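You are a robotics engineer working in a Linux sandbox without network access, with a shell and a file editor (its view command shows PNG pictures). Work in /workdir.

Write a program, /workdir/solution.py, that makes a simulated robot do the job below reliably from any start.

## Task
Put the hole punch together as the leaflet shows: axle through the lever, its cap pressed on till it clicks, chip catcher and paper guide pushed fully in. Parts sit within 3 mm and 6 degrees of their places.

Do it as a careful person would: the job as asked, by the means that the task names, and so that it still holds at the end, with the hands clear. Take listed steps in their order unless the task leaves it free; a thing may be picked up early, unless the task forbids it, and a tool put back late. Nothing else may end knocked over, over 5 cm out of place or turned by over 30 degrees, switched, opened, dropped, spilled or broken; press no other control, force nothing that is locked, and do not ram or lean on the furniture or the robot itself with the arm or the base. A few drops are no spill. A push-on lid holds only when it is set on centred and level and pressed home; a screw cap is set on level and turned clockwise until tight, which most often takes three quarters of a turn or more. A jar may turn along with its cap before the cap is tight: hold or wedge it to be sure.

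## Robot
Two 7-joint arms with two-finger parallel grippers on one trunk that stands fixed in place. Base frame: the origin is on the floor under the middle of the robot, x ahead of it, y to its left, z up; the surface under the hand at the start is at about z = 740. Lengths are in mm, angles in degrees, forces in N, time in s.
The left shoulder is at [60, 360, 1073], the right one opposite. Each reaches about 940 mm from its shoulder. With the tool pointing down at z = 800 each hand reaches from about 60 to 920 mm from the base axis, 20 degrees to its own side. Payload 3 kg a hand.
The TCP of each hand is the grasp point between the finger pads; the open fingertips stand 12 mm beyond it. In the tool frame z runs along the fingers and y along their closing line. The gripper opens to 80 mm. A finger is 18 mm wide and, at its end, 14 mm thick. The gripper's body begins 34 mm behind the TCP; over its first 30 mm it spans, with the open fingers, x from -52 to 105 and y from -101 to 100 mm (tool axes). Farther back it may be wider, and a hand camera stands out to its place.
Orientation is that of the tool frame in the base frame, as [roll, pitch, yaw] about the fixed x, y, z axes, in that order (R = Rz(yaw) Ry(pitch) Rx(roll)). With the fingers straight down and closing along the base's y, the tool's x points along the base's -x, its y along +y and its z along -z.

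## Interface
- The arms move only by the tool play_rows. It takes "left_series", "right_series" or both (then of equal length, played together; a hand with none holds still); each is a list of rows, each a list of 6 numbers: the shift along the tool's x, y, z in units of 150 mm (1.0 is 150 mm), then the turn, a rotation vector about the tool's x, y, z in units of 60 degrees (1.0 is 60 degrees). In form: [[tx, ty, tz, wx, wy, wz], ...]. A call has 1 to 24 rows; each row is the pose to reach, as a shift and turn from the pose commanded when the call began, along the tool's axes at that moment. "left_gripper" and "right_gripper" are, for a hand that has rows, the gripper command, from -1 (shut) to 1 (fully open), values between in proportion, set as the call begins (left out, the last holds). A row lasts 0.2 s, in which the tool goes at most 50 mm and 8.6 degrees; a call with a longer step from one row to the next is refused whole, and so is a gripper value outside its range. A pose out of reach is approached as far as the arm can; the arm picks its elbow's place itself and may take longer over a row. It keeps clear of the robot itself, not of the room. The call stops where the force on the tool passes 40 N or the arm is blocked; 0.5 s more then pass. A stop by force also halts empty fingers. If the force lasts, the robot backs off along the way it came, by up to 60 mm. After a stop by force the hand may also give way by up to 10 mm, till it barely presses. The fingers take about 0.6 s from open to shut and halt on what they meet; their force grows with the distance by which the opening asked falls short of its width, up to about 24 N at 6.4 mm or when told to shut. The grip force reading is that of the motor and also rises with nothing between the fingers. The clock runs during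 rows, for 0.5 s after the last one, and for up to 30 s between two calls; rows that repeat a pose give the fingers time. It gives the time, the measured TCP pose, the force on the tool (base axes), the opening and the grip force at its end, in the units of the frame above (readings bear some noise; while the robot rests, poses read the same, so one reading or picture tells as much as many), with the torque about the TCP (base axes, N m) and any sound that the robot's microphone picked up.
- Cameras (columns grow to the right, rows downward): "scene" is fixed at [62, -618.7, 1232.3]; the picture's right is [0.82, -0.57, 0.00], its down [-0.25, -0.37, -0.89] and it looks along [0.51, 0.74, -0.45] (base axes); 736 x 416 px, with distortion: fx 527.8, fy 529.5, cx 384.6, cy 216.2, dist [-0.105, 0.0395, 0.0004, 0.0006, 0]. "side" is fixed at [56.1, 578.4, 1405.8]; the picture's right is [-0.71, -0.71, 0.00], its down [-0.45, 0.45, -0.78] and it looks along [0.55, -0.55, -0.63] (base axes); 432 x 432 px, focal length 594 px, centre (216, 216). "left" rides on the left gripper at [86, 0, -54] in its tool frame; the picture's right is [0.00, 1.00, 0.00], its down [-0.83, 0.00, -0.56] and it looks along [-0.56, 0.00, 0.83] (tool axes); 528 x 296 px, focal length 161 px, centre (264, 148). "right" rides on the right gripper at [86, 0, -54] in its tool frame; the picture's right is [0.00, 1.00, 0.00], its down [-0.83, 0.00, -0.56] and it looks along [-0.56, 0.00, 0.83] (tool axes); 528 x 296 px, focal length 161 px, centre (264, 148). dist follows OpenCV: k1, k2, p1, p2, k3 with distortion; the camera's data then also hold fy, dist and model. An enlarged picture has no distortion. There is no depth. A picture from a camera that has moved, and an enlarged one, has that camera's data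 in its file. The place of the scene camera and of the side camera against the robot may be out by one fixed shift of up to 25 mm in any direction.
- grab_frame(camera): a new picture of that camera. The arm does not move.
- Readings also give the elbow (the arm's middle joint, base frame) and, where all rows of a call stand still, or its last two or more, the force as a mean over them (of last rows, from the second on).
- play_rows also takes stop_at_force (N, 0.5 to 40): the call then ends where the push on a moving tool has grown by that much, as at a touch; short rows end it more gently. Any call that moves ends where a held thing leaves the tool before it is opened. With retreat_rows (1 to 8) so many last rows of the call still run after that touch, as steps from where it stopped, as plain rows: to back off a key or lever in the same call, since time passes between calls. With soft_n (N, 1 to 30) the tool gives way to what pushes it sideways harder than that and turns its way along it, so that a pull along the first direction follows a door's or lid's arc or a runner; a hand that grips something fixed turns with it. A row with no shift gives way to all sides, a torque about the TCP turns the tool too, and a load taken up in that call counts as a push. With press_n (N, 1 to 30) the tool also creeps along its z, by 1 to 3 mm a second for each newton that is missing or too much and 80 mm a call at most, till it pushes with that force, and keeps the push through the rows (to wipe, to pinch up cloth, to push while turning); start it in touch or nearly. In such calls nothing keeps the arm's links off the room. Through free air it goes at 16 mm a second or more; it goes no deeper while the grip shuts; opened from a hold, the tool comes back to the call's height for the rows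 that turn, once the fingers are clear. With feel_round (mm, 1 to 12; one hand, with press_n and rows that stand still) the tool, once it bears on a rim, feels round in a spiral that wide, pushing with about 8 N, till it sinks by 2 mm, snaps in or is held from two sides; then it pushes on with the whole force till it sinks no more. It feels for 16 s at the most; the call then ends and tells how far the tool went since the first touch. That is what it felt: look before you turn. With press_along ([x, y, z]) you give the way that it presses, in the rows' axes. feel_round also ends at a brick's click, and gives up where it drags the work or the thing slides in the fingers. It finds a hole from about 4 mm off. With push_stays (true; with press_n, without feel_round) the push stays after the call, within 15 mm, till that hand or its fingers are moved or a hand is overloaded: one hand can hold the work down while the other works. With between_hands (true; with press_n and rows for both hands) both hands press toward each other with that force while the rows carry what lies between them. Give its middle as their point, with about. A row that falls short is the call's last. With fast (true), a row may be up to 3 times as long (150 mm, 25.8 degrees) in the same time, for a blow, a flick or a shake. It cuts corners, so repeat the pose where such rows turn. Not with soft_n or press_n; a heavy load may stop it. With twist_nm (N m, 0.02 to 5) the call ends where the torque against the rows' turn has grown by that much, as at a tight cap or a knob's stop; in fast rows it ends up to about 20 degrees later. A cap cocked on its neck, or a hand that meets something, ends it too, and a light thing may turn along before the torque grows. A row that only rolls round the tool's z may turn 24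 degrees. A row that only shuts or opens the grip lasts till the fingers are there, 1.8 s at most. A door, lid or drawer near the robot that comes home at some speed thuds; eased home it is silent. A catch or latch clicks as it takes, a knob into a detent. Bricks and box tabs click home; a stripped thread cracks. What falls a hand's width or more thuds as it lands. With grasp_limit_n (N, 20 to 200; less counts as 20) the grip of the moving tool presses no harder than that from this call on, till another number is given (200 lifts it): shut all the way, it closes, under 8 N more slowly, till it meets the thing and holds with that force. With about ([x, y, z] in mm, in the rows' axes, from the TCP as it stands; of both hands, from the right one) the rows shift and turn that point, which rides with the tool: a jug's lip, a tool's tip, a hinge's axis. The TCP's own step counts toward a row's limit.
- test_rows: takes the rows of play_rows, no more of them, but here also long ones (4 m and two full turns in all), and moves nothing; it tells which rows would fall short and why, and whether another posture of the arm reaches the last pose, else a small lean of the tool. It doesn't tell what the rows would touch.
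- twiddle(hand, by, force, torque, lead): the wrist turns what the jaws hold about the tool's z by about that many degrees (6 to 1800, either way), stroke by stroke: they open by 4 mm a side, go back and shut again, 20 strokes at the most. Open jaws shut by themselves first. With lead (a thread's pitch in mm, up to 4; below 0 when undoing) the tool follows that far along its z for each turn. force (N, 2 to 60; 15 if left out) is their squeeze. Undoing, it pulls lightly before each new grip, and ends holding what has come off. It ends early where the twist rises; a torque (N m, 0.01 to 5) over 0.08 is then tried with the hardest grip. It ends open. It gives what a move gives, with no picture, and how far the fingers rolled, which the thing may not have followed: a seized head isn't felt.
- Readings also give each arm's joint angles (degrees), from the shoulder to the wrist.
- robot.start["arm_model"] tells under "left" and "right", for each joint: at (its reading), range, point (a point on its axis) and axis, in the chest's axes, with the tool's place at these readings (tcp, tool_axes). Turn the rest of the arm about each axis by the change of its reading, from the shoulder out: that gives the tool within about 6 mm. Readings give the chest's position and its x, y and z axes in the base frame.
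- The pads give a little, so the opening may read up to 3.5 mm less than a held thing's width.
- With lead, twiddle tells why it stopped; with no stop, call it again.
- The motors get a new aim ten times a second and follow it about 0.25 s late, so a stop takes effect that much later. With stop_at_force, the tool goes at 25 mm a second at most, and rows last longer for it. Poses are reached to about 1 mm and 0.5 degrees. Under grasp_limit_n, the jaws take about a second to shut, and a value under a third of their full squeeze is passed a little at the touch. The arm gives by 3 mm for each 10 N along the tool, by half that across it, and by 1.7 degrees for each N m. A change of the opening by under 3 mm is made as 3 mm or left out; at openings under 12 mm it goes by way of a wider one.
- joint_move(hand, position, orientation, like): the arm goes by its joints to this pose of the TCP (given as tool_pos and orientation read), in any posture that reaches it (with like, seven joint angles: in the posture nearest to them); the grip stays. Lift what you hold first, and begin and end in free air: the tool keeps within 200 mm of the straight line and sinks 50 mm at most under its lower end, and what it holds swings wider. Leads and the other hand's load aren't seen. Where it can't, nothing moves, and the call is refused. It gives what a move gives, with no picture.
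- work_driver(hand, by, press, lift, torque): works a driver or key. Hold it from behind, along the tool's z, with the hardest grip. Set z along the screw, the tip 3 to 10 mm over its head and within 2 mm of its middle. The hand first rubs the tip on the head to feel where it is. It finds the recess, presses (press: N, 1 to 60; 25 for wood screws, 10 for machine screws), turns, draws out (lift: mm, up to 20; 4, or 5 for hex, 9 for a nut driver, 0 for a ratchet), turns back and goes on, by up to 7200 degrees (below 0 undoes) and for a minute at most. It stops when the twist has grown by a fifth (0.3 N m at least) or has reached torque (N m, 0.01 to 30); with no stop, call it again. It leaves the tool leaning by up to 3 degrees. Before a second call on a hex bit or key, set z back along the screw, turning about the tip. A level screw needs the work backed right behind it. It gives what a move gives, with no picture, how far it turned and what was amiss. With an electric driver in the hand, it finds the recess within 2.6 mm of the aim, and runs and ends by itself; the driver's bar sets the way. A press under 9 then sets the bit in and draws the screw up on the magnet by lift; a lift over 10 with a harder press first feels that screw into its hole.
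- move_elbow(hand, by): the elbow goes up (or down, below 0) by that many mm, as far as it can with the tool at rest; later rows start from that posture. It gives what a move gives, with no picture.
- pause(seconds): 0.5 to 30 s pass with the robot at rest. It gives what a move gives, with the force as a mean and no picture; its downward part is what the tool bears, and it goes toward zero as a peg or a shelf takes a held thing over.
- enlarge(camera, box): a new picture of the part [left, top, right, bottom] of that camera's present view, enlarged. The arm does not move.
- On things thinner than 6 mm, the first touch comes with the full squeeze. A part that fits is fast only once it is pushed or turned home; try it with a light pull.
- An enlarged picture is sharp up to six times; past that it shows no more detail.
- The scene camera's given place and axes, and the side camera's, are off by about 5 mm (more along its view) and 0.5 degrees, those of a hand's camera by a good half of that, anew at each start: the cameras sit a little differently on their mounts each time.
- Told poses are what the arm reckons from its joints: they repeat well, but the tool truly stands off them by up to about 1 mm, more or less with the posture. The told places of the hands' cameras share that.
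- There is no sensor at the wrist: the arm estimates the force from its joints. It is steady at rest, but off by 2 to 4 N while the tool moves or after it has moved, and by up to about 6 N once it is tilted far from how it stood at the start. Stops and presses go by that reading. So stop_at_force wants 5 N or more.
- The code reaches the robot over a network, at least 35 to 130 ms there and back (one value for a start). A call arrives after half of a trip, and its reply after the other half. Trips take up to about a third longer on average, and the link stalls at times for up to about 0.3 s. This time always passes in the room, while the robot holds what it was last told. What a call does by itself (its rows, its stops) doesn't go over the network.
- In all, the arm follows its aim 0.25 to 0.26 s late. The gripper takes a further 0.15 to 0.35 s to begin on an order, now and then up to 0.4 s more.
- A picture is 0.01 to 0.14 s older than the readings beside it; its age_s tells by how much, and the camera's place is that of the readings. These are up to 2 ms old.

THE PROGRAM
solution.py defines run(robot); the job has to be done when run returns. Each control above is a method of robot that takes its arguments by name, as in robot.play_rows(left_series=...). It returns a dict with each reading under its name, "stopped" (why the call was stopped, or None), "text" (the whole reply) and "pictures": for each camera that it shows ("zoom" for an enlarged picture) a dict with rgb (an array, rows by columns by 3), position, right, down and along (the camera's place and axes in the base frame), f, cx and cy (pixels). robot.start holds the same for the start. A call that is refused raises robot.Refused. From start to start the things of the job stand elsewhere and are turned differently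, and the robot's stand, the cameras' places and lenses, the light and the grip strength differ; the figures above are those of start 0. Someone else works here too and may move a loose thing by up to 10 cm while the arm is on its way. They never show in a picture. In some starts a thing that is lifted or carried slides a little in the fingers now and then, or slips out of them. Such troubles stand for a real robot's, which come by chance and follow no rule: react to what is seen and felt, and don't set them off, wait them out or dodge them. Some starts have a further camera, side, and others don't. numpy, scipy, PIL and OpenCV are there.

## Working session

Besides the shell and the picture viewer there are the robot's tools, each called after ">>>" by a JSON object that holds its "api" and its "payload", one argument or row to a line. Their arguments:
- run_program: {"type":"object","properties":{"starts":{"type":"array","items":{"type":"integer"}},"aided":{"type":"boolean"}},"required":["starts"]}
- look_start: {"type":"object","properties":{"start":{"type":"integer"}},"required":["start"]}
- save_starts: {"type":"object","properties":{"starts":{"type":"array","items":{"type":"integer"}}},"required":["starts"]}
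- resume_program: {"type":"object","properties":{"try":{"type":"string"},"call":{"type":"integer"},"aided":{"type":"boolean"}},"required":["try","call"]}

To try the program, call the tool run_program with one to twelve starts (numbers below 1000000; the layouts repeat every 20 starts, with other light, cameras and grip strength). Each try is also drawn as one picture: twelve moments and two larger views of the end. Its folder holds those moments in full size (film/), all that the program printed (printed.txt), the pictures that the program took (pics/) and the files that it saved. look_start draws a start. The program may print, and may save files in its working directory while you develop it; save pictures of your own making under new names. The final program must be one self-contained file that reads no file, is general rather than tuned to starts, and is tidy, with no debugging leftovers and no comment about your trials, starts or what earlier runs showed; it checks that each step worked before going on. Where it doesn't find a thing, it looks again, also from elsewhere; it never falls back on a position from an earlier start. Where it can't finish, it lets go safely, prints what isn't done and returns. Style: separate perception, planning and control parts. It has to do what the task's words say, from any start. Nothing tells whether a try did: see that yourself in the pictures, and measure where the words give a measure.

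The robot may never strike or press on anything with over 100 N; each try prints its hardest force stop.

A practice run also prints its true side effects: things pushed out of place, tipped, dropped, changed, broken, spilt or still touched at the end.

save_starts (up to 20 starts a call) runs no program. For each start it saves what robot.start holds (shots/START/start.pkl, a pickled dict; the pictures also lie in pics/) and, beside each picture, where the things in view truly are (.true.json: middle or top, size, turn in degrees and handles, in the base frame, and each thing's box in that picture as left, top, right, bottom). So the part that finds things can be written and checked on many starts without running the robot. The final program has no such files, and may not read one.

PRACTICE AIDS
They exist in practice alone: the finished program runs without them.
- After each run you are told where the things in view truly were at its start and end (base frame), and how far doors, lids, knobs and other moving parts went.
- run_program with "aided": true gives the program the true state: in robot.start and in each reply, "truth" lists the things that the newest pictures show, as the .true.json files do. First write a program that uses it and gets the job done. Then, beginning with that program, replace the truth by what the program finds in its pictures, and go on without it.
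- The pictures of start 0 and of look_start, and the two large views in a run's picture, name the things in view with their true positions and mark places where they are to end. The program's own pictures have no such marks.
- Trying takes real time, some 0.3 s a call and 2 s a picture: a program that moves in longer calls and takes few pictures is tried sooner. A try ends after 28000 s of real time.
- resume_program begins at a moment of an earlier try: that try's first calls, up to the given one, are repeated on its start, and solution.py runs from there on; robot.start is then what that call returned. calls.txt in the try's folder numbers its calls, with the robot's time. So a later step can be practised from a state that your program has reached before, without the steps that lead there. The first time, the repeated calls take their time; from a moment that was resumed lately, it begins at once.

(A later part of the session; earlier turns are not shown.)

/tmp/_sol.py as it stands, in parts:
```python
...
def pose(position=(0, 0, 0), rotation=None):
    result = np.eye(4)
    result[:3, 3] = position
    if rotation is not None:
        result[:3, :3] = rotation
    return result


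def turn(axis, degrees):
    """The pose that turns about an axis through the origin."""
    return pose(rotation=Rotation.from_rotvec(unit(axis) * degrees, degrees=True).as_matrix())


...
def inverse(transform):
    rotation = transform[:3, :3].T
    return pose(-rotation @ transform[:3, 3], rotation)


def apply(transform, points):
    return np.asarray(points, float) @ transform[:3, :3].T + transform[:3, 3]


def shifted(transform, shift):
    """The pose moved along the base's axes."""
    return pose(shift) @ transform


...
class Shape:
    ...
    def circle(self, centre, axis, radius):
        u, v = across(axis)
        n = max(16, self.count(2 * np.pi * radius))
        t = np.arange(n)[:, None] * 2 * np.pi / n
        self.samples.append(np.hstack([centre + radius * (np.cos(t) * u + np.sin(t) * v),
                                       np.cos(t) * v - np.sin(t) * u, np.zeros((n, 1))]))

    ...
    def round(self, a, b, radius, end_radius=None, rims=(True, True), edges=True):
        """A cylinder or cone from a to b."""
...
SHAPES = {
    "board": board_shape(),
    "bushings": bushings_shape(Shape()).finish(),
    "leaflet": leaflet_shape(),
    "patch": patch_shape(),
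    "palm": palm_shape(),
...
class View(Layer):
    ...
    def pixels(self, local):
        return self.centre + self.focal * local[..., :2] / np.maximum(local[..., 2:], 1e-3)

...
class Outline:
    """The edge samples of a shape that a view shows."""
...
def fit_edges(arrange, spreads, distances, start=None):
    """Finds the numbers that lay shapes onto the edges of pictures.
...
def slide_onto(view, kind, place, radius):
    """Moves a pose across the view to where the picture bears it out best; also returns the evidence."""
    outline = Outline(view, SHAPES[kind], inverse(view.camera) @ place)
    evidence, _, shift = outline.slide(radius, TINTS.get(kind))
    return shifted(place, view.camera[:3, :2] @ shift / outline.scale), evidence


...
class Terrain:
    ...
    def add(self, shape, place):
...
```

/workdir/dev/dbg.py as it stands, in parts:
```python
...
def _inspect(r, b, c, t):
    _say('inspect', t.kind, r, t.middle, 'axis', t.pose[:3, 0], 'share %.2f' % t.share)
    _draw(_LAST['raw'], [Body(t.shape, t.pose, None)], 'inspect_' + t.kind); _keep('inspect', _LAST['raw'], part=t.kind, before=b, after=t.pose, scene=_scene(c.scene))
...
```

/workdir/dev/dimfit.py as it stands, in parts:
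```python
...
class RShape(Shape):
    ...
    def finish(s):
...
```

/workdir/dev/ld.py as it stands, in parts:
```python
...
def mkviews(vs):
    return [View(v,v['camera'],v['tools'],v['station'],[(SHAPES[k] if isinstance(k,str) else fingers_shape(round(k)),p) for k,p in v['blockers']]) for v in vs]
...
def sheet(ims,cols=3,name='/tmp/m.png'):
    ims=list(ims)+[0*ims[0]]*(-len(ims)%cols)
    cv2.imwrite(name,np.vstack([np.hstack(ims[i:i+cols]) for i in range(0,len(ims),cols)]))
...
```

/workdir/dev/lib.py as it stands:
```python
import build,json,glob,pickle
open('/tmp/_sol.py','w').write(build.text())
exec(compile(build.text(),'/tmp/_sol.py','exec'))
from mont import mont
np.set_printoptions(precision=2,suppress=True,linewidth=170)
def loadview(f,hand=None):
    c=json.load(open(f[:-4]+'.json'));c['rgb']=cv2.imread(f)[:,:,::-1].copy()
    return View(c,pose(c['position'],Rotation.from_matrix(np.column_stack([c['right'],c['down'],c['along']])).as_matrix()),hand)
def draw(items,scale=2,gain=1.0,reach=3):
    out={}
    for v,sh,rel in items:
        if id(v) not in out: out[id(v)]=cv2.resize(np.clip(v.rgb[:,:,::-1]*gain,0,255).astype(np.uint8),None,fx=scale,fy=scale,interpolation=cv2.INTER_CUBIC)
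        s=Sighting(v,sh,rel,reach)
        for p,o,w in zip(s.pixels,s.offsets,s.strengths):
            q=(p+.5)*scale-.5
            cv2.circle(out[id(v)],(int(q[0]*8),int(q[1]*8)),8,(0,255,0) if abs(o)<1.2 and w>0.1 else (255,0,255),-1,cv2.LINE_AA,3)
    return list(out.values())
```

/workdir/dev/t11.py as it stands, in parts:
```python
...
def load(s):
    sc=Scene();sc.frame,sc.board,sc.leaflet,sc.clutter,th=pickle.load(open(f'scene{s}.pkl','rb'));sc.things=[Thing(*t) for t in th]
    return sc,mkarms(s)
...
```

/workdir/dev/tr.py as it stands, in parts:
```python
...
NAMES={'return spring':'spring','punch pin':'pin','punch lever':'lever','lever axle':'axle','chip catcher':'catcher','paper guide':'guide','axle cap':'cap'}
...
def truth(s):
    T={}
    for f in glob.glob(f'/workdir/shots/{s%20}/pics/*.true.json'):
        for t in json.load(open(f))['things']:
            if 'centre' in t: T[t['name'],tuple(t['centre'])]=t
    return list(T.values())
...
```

View /tmp/m.png

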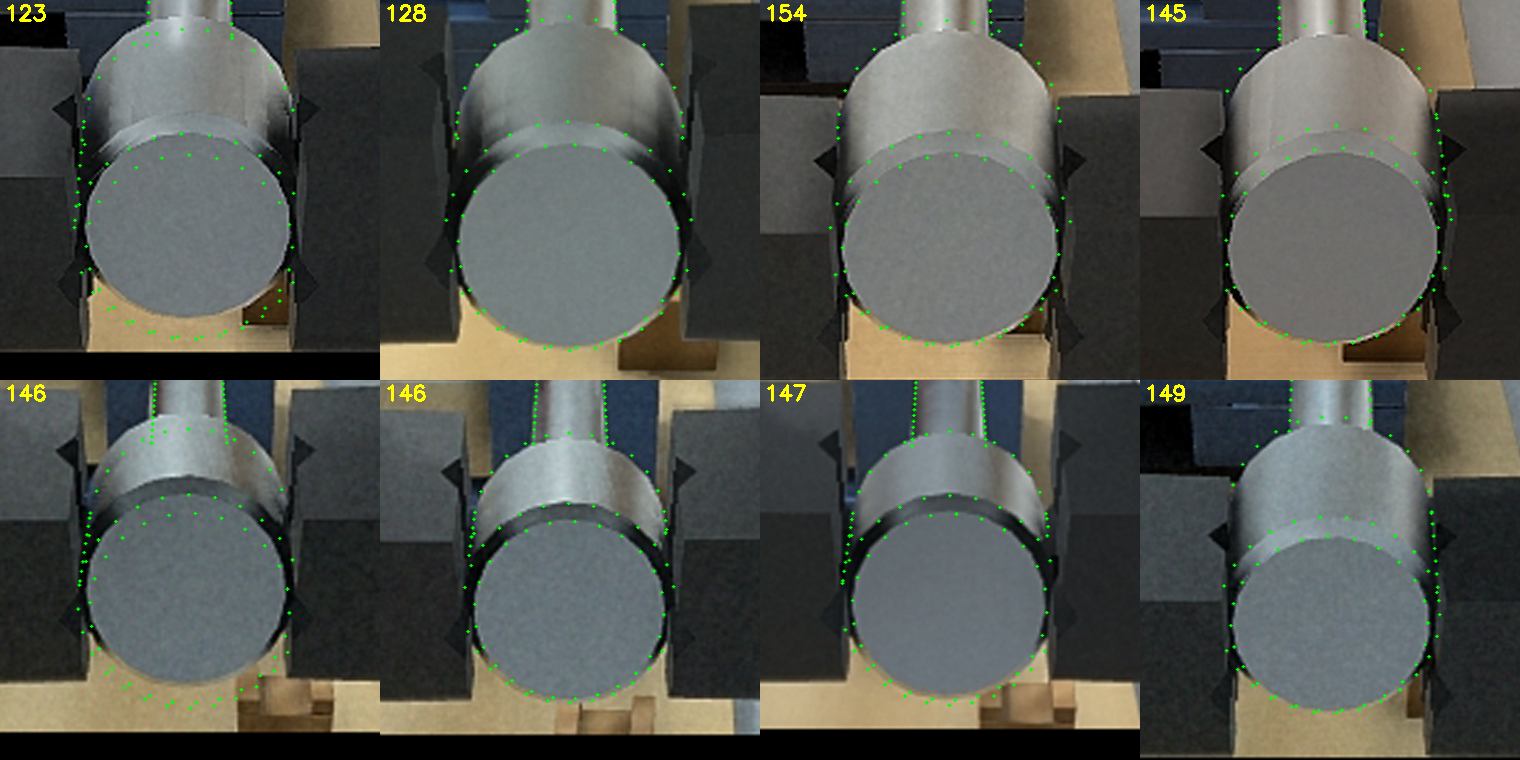

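```bash
cd /workdir/dev; export OMP_NUM_THREADS=1; python3 - <<'E'
from tr import *
for s in range(0,20,4):
  for t in truth(s):
    if t['name'] in('lever axle','axle cap','punch frame'): print(s,t['name'],t['centre'],t['size'],t.get('foot_top_z'),t['tilt'])
E
cat src/10_shapes.py | sed -n 1,150p; cat dimfit.py | head -40
```

```text
0 lever axle [704.0, -141.0, 766.0] [18.0, 18.0, 147.0] [755.0, 777.0] 90
0 axle cap [579.0, -219.0, 761.0] [18.0, 18.0, 18.0] [750.0, 772.0] 96
0 punch frame [630.0, 35.0, 795.0] [122.0, 150.0, 94.0] [748.0, 842.0] 0
4 lever axle [754.0, -191.0, 766.0] [18.0, 18.0, 147.0] [755.0, 777.0] 90
4 axle cap [629.0, -269.0, 761.0] [18.0, 18.0, 18.0] [750.0, 772.0] 96
4 punch frame [680.0, -15.0, 795.0] [122.0, 150.0, 94.0] [748.0, 842.0] 0
8 lever axle [704.0, -91.0, 766.0] [18.0, 18.0, 147.0] [755.0, 777.0] 90
8 axle cap [579.0, -169.0, 761.0] [18.0, 18.0, 18.0] [750.0, 772.0] 96
8 punch frame [630.0, 85.0, 795.0] [122.0, 150.0, 94.0] [748.0, 842.0] 0
12 lever axle [704.0, -241.0, 766.0] [18.0, 18.0, 147.0] [755.0, 777.0] 90
12 axle cap [579.0, -319.0, 761.0] [18.0, 18.0, 18.0] [750.0, 772.0] 96
12 punch frame [630.0, -65.0, 795.0] [122.0, 150.0, 94.0] [748.0, 842.0] 0
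16 lever axle [754.0, -141.0, 766.0] [18.0, 18.0, 147.0] [755.0, 777.0] 90
16 axle cap [629.0, -219.0, 761.0] [18.0, 18.0, 18.0] [750.0, 772.0] 96
16 punch frame [680.0, 35.0, 795.0] [122.0, 150.0, 94.0] [748.0, 842.0] 0

# ======================================================================================================================
# Shapes
# ======================================================================================================================

class Shape:
    """A union of convex solids, with points sampled on its edges (for vision) and on its skin (for clearance)."""

    FACETS = 12

    def __init__(self, spacing=2.5, shiny=False, detail=4.0, trust=1.0):
        """The real thing's edges are like the shape's down to `detail` pixels a mm, and count in fits with `trust`."""
        self.spacing, self.shiny, self.detail, self.trust = spacing, shiny, detail, trust
        self.solids, self.rings, self.samples, self.creases, self.stripes = [], [], [], [], []

    def count(self, length, spacing=None):
        return max(2, int(length / (spacing or self.spacing) + 0.637))

    def line(self, a, b, radii=(0, 0)):
        """A straight edge; with radii, one side of the outline of a round body about that line."""
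        a, b = np.array(a, float), np.array(b, float)
        n = self.count(np.linalg.norm(b - a))
        t = (np.arange(n)[:, None] + 0.5) / n
        self.samples.append(np.hstack([a + t * (b - a), np.tile(unit(b - a), (n, 1)),
                                       radii[0] + t * (radii[1] - radii[0])]))

    def outline(self, corners):
        for a, b in zip(corners, np.roll(corners, 1, axis=0)):
            self.line(a, b)

    def circle(self, centre, axis, radius):
        u, v = across(axis)
        n = max(16, self.count(2 * np.pi * radius))
        t = np.arange(n)[:, None] * 2 * np.pi / n
        self.samples.append(np.hstack([centre + radius * (np.cos(t) * u + np.sin(t) * v),
                                       np.cos(t) * v - np.sin(t) * u, np.zeros((n, 1))]))

    def stripe(self, centre, axis, radius):
        """A circle that stands for a texture of edges, whose exact places are not known."""
        self.circle(centre, axis, radius)
        self.stripes.append(self.samples.pop())

    def loft(self, near, far, edges=True):
        """The convex solid between two polygons with equally many corners."""
        near, far = np.array(near, float), np.array(far, float)
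        near_next, far_next = np.roll(near, 1, axis=0), np.roll(far, 1, axis=0)
        normals = np.vstack([np.cross(far_next - near, far - near_next),
                             np.cross(near[1] - near[0], near[2] - near[1]), np.cross(far[1] - far[0], far[2] - far[1])])
        anchors = np.vstack([near, near[0], far[0]])
        middle = (near.mean(axis=0) + far.mean(axis=0)) / 2
        normals = unit(normals) * np.sign(np.sum(normals * (anchors - middle), axis=1))[:, None]
        planes = np.column_stack([normals, -np.sum(normals * anchors, axis=1)])
        self.solids.append(planes[np.arange(self.FACETS + 2) % len(planes)])
        self.rings.append((near, far))
        if edges:
            first = len(self.samples)
            self.outline(near)
            self.outline(far)
            for a, b in zip(near, far):
                self.line(a, b)
            self.creases += self.samples[first:]
            del self.samples[first:]

    def box(self, x, y, z, edges=True):
        rings = [[(x[0], y[0], h), (x[1], y[0], h), (x[1], y[1], h), (x[0], y[1], h)] for h in z]
        self.loft(*rings, edges)

    def round(self, a, b, radius, end_radius=None, rims=(True, True), edges=True):
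        """A cylinder or cone from a to b."""
        a, b = np.array(a, float), np.array(b, float)
        radii = np.array([radius, end_radius or radius])
        u, v = across(b - a)
        t = np.arange(self.FACETS)[:, None] * 2 * np.pi / self.FACETS
        ring = np.cos(t) * u + np.sin(t) * v
        self.loft(a + radii[0] * ring, b + radii[1] * ring, edges=False)
        if edges:
            self.line(a, b, radii)
            self.line(a, b, -radii)
            for centre, r, wanted in zip((a, b), radii, rims):
                if wanted:
                    self.circle(centre, b - a, r)

    def finish(self):
        """Packs the shape into arrays; edges where two solids join flush are left out."""
        self.planes = np.array(self.solids).reshape(-1, self.FACETS + 2, 4)
        samples = [np.zeros((0, 7))] + self.samples
        if self.creases:
            creases = np.vstack(self.creases)
            u = unit(np.cross(creases[:, 3:6], (0.31, 0.17, 0.93)))
            v = np.cross(creases[:, 3:6], u)
            turns = np.arange(24) * np.pi / 12
            inside = sum(self.distance(creases[:, :3] + 0.4 * (np.cos(t) * u + np.sin(t) * v)) < 1e-3 for t in turns)
            samples.append(creases[(inside != 12) & (inside < 24)])
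        self.sharp = sum(map(len, samples))
        samples = np.vstack(samples + self.stripes)
        self.points, self.tangents, self.radii = samples[:, :3], samples[:, 3:6], samples[:, 6]
        if self.rings:
            self.corners = np.vstack([np.vstack(ring) for ring in self.rings])
            self.middle = (self.corners.min(axis=0) + self.corners.max(axis=0)) / 2
            self.extent = np.linalg.norm(self.corners - self.middle, axis=1).max()
        return self

    def distance(self, points):
        """A lower bound of each point's distance from the shape, below zero inside it."""
        return (self.planes[..., :3] @ points.T + self.planes[..., 3:]).max(axis=1).min(axis=0)

    def heights(self, points, inset):
        """The height of the upright solids that each point lies over by more than the inset."""
        tops = np.array([max(near[:, 2].max(), far[:, 2].max()) for near, far in self.rings])
        walls = np.abs(self.planes[..., 2:3]) < 0.1
        over = np.where(walls, self.planes[..., :2] @ points[:, :2].T + self.planes[..., 3:], -np.inf).max(axis=1) < -inset
        return np.where(over, tops[:, None], -np.inf).max(axis=0)

    def hides(self, points, eye):
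        """Whether the shape lies between each point and the eye."""
        if not len(self.planes):
            return np.zeros(len(points), bool)
        start = self.planes[..., :3] @ points.T + self.planes[..., 3:] + 0.25
        rate = self.planes[..., :3] @ (eye - points).T
        crossing = -start / np.where(np.abs(rate) < 1e-9, 1e-9, rate)
        enter = np.where(rate <= -1e-9, crossing, 0).max(axis=1)
        leave = np.where(rate > -1e-9, crossing, 1).min(axis=1)
        return (np.maximum(enter, 0) < np.minimum(leave, 1)).any(axis=0)

    def edge_points(self, eye, chosen=slice(None)):
        """The edge samples as they appear from the eye: those on round bodies move out to the outline."""
        points, tangents, radii = self.points[chosen], self.tangents[chosen], self.radii[chosen, None]
        offset = eye - points
        offset -= tangents * np.sum(offset * tangents, axis=1, keepdims=True)
        cosine = np.minimum(np.abs(radii) / np.maximum(np.linalg.norm(offset, axis=1, keepdims=True), 1e-6), 1)
        toward = unit(offset)
        return points + np.abs(radii) * cosine * toward + radii * np.sqrt(1 - cosine ** 2) * np.cross(tangents, toward)

    @functools.cache
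    def skin(self, spacing=4.0):
        """Points spread over the surface, without the ends of round bodies."""
        patches = []
        for near, far in self.rings:
            patches += [(near[i - 1], near[i], far[i - 1], far[i]) for i in range(len(near))]
            if len(near) == 4:
                patches += [ring[[0, 1, 3, 2]] for ring in (near, far)]
        points = []
        for a, b, c, d in patches:
            s = np.linspace(0, 1, self.count(max(np.linalg.norm(b - a), np.linalg.norm(d - c)), spacing) + 1)
            t = np.linspace(0, 1, self.count(max(np.linalg.norm(c - a), np.linalg.norm(d - b)), spacing) + 1)
            s, t = (m.reshape(-1, 1) for m in np.meshgrid(s, t))
            points.append((1 - t) * (a + s * (b - a)) + t * (c + s * (d - c)))
        points = np.vstack([self.corners] + points)
        return points[np.unique(np.round(points / (0.7 * spacing)), axis=0, return_index=True)[1]]

from lib import *
class RShape(Shape):
    rec=None;replay=None
    def count(s,length,spacing=None):
        if RShape.replay is not None: return next(RShape.replay)
        n=Shape.count(s,length,spacing)
        if RShape.rec is not None: RShape.rec.append(n)
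        return n
    def finish(s):
        s.planes=np.array(s.solids).reshape(-1,s.FACETS+2,4)
        sam=[np.zeros((0,7))]+s.samples
        if s.creases:
            c=np.vstack(s.creases)
            if RShape.replay is not None: keep=next(RShape.replay)
            else:
                u=unit(np.cross(c[:,3:6],(.31,.17,.93)));v=np.cross(c[:,3:6],u)
                ins=sum(s.distance(c[:,:3]+.4*(np.cos(t)*u+np.sin(t)*v))<1e-3 for t in np.arange(24)*np.pi/12)
                keep=(ins!=12)&(ins<24)
                if RShape.rec is not None:RShape.rec.append(keep)
            sam.append(c[keep])
        sam=np.vstack(sam);s.points,s.tangents,s.radii=sam[:,:3],sam[:,3:6],sam[:,6];s.sharp=len(sam);return s
def dimfit(builder,D,free,place,spreads,reaches,start=None,sig=2.0):
    """place(x)->list of (view, relative)"""
    RShape.rec=[];RShape.replay=None;builder(D);rec=RShape.rec;RShape.rec=None
    n=len(spreads);cache={}
    def shape(y):
        k=y.tobytes()
        if k not in cache:
            d=dict(D);d.update({a:D[a]+b for a,b in zip(free,y)})
            RShape.replay=iter(rec);cache[k]=builder(d);RShape.replay=None
        return cache[k]
    def arr(x):
        sh=shape(x[n:]);return [(v,sh,rel) for v,rel in place(x[:n])]
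    st=None if start is None else np.r_[start,np.zeros(len(free))]
    x,C=fit_edges(arr,list(spreads)+[sig]*len(free),reaches,st)
    out=dict(D);out.update({a:D[a]+b for a,b in zip(free,x[n:])})
    print(' '.join(f'{a}={out[a]:.2f}({np.sqrt(C[n+i,n+i]):.2f})' for i,a in enumerate(free)))
    return out,x[:n],arr(x)
```

```bash
cd /workdir/dev; export OMP_NUM_THREADS=1; cat > t54.py <<'E'
from ld import *
from dimfit import RShape
import sys
def rod(D):
    s=RShape(1.0,shiny=True);L,H,r,R,c,tl,tr=[D[k] for k in 'L H r R c tl tr'.split()]
    s.round((0,0,0),(tl,0,0),tr,r,rims=(True,False));s.round((tl,0,0),(L-H,0,0),r,rims=(False,True))
    s.round((L-H,0,0),(L-c,0,0),R);s.round((L-c,0,0),(L,0,0),R,R-c,edges=False);s.circle((L,0,0),X,R-c);return s.finish()
def dfit(D,free,place,spreads,dist,sig=1.5):
    RShape.rec=[];RShape.replay=None;rod(D);rec=RShape.rec;RShape.rec=None;n=len(spreads);cache={}
    def shape(y):
        k=y.tobytes()
        if k not in cache:
            d=dict(D);d.update({a:D[a]+b for a,b in zip(free,y)});RShape.replay=iter(rec);cache[k]=rod(d);RShape.replay=None
        return cache[k]
    x=fit_edges(lambda x:[(v,shape(x[n:]),rel) for v,rel in place(x[:n])],list(spreads)+[sig]*len(free),dist)
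    return x[:n],np.array([D[a]+b for a,b in zip(free,x[n:])]),shape(x[n:])
D=dict(L=148.4,H=15.3,r=3.9,R=8.95,c=1.0,tl=2.7,tr=1.3);free='L H r R tl tr'.split();out=[];ims=[]
for f in sorted(glob.glob('/workdir/runs/02[3-9]*/v*_inspect.pkl')):
    d=pickle.load(open(f,'rb'))
    if d['part']!='axle' or d['after'][2,3]<760: continue
    for v in mkviews(d['views']):
        v.blockers=[b for b in v.blockers if b[0] is not SHAPES['axle']]
        P=d['after'];P0=pose((P[0,3],P[1,3]-0.5,766.2))@turn(Z,-90)
        P0=slide_onto(v,'axle',P0,4)[0];mid=apply(P0,[74,0,0]);eye=v.camera[:3,3];P0=shifted(P0,(mid-eye)*(766.2-mid[2])/(mid[2]-eye[2]))
        place=lambda x:[(v,inverse(v.camera)@P0@pose((x[0],x[1],0))@turn(Z,x[2]))]
        x,dims,sh=dfit(D,free,place,[3,3,1],(2.5,2,1.5,1,0.7,0.5))
        out.append(dims);print(f[14:26],np.round(v.camera[:3,2],1),dims)
        if len(ims)<16:
            rel=place(x)[0][1]
            for px in (3,141):
                c=v.pixels(apply(rel,[[px,0,0]]))[0];h=14*v.focal/apply(rel,[px,0,0])[2]
                M=np.array([[1,0,-(c[0]-h)],[0,1,-(c[1]-h)]])*(300/2/h)
                im=cv2.warpAffine(np.clip(v.rgb[:,:,::-1]*min(2.0,130/v.rgb.mean()),0,255).astype(np.uint8),M,(300,300),flags=cv2.INTER_CUBIC)
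                for p in Outline(v,sh,rel).pixels@M[:,:2].T+M[:,2]: cv2.circle(im,(int(p[0]*8),int(p[1]*8)),7,(0,255,0),-1,cv2.LINE_AA,3)
                ims.append(im)
print(free,np.median(out,axis=0),np.std(out,axis=0));sheet(ims[:12],6)
E
python3 t54.py | tail -25
```

```text
025_start123 [ 0.4 -0.3 -0.8] [149.53  14.91   3.28   8.66   2.7    0.8 ]
025_start123 [-0.4  0.6 -0.7] [148.14  15.01   3.54   8.85   2.7    0.87]
025_start128 [ 0.4 -0.3 -0.8] [148.02  15.27   3.33   8.59   2.7    1.39]
025_start128 [-0.7  0.2 -0.7] [147.5   14.84   3.77   8.86   2.7    1.78]
025_start154 [ 0.4 -0.3 -0.9] [147.94  15.19   3.34   8.78   2.7    1.3 ]
025_start154 [-0.7  0.3 -0.7] [147.9   14.9    3.79   8.93   2.7    1.98]
026_start145 [ 0.4 -0.3 -0.8] [147.28  15.01   3.33   8.69   2.7    1.05]
026_start145 [-0.7  0.2 -0.7] [147.48  14.95   3.8    8.87   2.7    1.94]
026_start146 [ 0.4 -0.3 -0.8] [147.73  15.17   3.33   8.63   2.7    1.44]
026_start146 [-0.4  0.6 -0.7] [147.87  14.01   3.49   7.92   2.7    0.51]
026_start147 [ 0.4 -0.3 -0.8] [147.86  15.19   3.35   8.61   2.7    1.23]
026_start147 [-0.6  0.5 -0.7] [147.89  14.11   3.72   8.95   2.7    0.39]
026_start149 [ 0.4 -0.3 -0.8] [147.61  15.14   3.31   8.68   2.7    1.35]
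026_start149 [-0.7  0.2 -0.7] [147.56  14.99   3.8    8.9    2.7    1.84]
026_start151 [ 0.4 -0.3 -0.8] [147.6   15.23   3.34   8.51   2.7    1.51]
026_start151 [-0.6  0.5 -0.7] [148.06  15.11   3.7    9.04   2.7    0.65]
026_start152 [ 0.4 -0.3 -0.8] [148.06  15.34   3.37   8.59   2.7    1.02]
026_start152 [-0.7  0.3 -0.7] [148.33  15.05   3.75   8.84   2.7    1.84]
026_start153 [ 0.4 -0.3 -0.8] [147.77  15.22   3.36   8.68   2.7    1.38]
026_start153 [-0.4  0.3 -0.8] [147.85  15.33   3.36   7.79   2.7    1.61]
026_start158 [ 0.4 -0.3 -0.8] [147.49  15.26   3.39   8.62   2.7    1.22]
026_start158 [-0.6  0.5 -0.7] [147.38  14.34   3.69   7.69   2.7    0.5 ]
029_start146 [ 0.4 -0.3 -0.8] [147.68  15.21   3.33   8.71   2.7    1.27]
029_start146 [-0.4  0.6 -0.7] [147.91  14.02   3.48   7.91   2.7    0.61]
['L', 'H', 'r', 'R', 'tl', 'tr'] [147.86  15.15   3.49   8.73   2.7    1.3 ] [0.46 0.55 0.47 0.36 0.   0.43]
```

View /tmp/m.png

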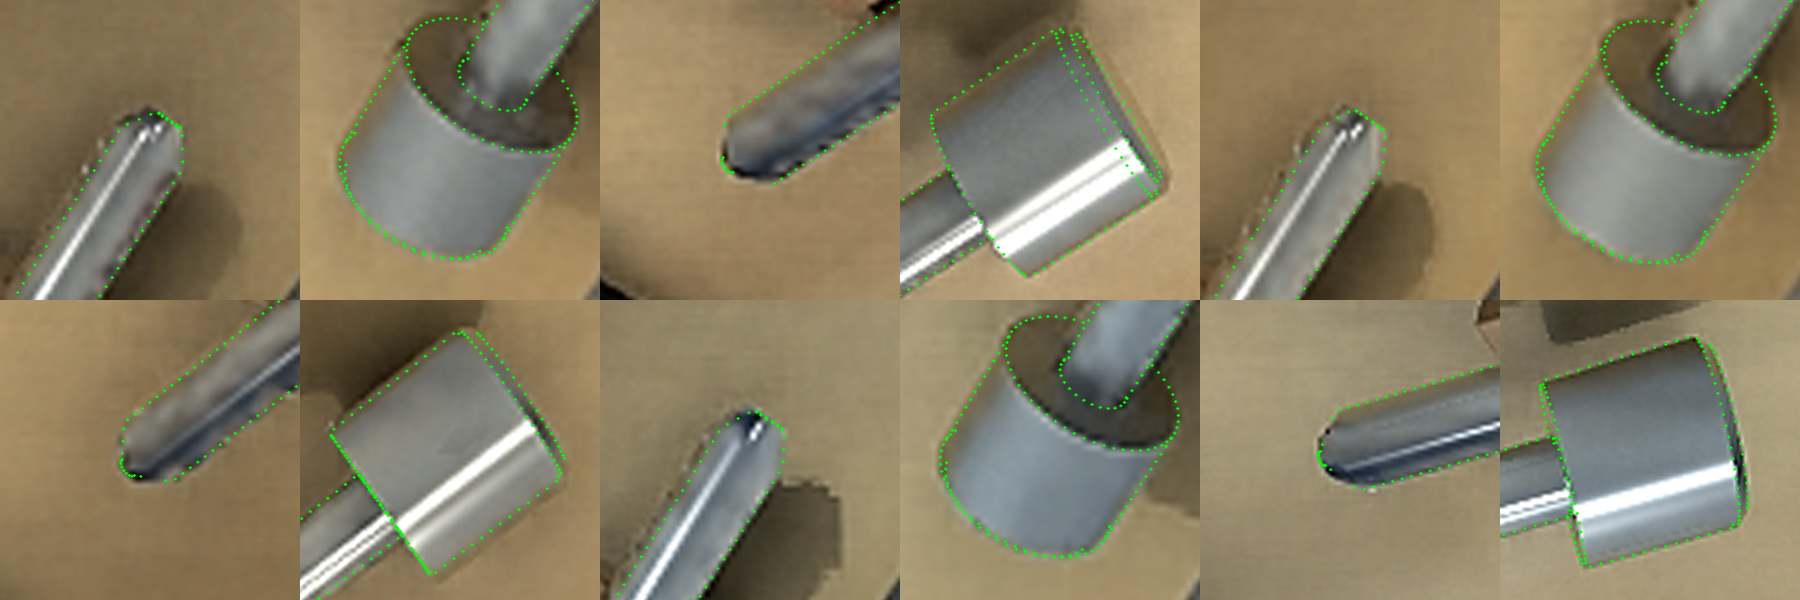

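```bash
cd /workdir/dev; export OMP_NUM_THREADS=1; python3 - <<'E'
from tr import *
S={}
for s in range(20):
  for t in truth(s):
    if t['name'] in NAMES: S.setdefault(NAMES[t['name']],set()).add(tuple(t['size']))
for k in S: print(k,S[k],np.ptp(SHAPES[k].corners,axis=0))
E
sed -n 1,67p src/12_parts.py
```

```text
spring {(14.0, 14.0, 20.0)} [20.  13.7 13.7]
pin {(16.0, 16.0, 48.0)} [47.7 15.7 15.7]
lever {(108.0, 153.0, 45.0)} [152.4 107.8  43.8]
axle {(18.0, 18.0, 147.0)} [149.4  17.9  17.9]
catcher {(131.0, 31.0, 26.0)} [131.   30.6  26.2]
guide {(144.0, 22.0, 28.0)} [143.8  21.4  28.1]
cap {(18.0, 18.0, 18.0)} [17.8 17.8 17.8]

# The frame's origin is under its middle, with x toward its back. A loose part's x runs from its leading tip to the end
# by which it is held, and its z is up.

def section(x, half_width, bottom, top, lean=0.0):
    return [(x + lean, -half_width, bottom), (x + lean, half_width, bottom), (x, half_width, top), (x, -half_width, top)]


def frame_shape():
    shape = Shape(3.0)
    shape.box((-75, 75), (-61, 61), (0, 21.1))
    shape.box((40, 75), (-55, 55), (21.1, 67))
    shape.box((40, 43.2), (-55, 55), (67, 70.8))
    shape.box((71, 75), (-55, 55), (67, 73.6))
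    for side in (-1, 1):
        shape.box((40, 75), (side * 55, side * 61), (21.1, 94))
        shape.box((2.9, 40), (side * 28.1, side * 52.1), (25, 44.6))
        shape.circle((57, side * 55, 79.1), Y, 4.6)
        shape.circle((57, side * 61, 79.1), Y, 4.6)
        shape.circle((15, side * 40, 44.6), Z, 3.1)
        shape.circle((15, side * 40, 48), Z, 9)
        shape.circle((15, side * 40, 48), Z, 11.25)
    shape.outline([(-0.7, -61, 4), (30.7, -61, 4), (30.7, -61, 15.8), (-0.7, -61, 15.8)])
    shape.outline([(-50.3, 61, 4), (-36.5, 61, 4), (-36.5, 61, 15.7), (-50.3, 61, 15.7)])
    return shape.finish()


def headed_rod_shape(radius, length, head_radius, head_length, chamfer, spacing):
    shape = Shape(spacing, shiny=True)
    shape.round((0, 0, 0), (2.7, 0, 0), 1.3, radius, rims=(True, False))
    shape.round((2.7, 0, 0), (length - head_length, 0, 0), radius, rims=(False, True))
    shape.round((length - head_length, 0, 0), (length - chamfer, 0, 0), head_radius, rims=(True, chamfer > 0.5))
    shape.round((length - chamfer, 0, 0), (length, 0, 0), head_radius, head_radius - chamfer, edges=False)
    shape.circle((length, 0, 0), X, head_radius - chamfer)
    return shape.finish()


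def spring_shape():
    shape = Shape(1.2, detail=2.2, trust=0.05)
    shape.round((1, 0, 0), (19, 0, 0), 6.85)
    for x, end in ((1, 0), (19, 20)):
        shape.round((x, 0, 0), (end, 0, 0), 6.7, 5.8, edges=False)
        shape.circle((end, 0, 0), X, 4.8)
    for x in np.linspace(3, 17, 7):
        shape.stripe((x, 0, 0), X, 6.85)
    return shape.finish()


def cap_shape():
    shape = Shape(1.2)
    shape.round((0, 0, 0), (16.8, 0, 0), 8.9, rims=(True, False))
    shape.round((16.8, 0, 0), (17.8, 0, 0), 8.9, 7.8, rims=(False, True))
    shape.circle((0, 0, 0), X, 4.6)
    return shape.finish()


def lever_shape():
    shape = Shape(3.0)
    shape.box((-12.9, 12.9), (-53.9, 53.9), (-12, 11.6))
    shape.box((12.9, 52.1), (-53.9, 53.9), (-3.8, 11.6))
    shape.loft(section(52.1, 17, 0, 10), section(100.8, 17, 13.3, 22.2, 2.5))
    shape.loft(section(100.8, 18.3, 14.5, 22.4, 2.5), section(137, 18.3, 24, 31.8, 2.5))
    for side in (-1, 1):
        shape.circle((0, side * 53.9, 0), Y, 4.5)
    return shape.finish()
```

```bash
cd /workdir/dev; ls; wc -l src/*.py
```

```text
base0.py
build.py
cam.py
cmp.py
dbg.py
dimfit.py
ed.py
goodsprings.pkl
ld.py
lib.py
mk.py
mkdata.py
mock.py
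mont.py
p1.py
p2.py
parts_dev.py
rs.py
scene22.pkl
scene23.pkl
scene25.pkl
scene26.pkl
scene32.pkl
scene34.pkl
scene35.pkl
scene36.pkl
scene37.pkl
scene38.pkl
show.py
src
src_bak1
src_bak10
src_bak2
src_bak3
src_bak4
src_bak5
src_bak6
src_bak7
src_bak8
src_bak9
survey.pkl
t1.py
t10.py
t11.py
t12.py
t13.py
t14.py
t15.py
t2.py
t20.py
t21.py
t22.py
t23.py
t24.py
t25.py
t26.py
t3.py
t30.py
t31.py
t32.py
t33.py
t34.py
t35.py
t36.py
t37.py
t38.py
t39.py
t4.py
t40.py
t41.py
t42.py
t43.py
t44.py
t45.py
t46.py
t47.py
t48.py
t5.py
t50.py
t51.py
t52.py
t53.py
t54.py
t6.py
t7.py
t8.py
t9.py
tf
tr.py
x1.py
x2.py
   107 src/00_geometry.py
   150 src/10_shapes.py
   170 src/12_parts.py
   385 src/20_edges.py
    58 src/21_camera.py
   124 src/22_scene.py
   337 src/24_search.py
    85 src/30_kinematics.py
    90 src/32_clearance.py
   274 src/34_grasps.py
   122 src/36_routes.py
   158 src/40_arm.py
   173 src/50_cell.py
   401 src/60_job.py
  2634 total
```

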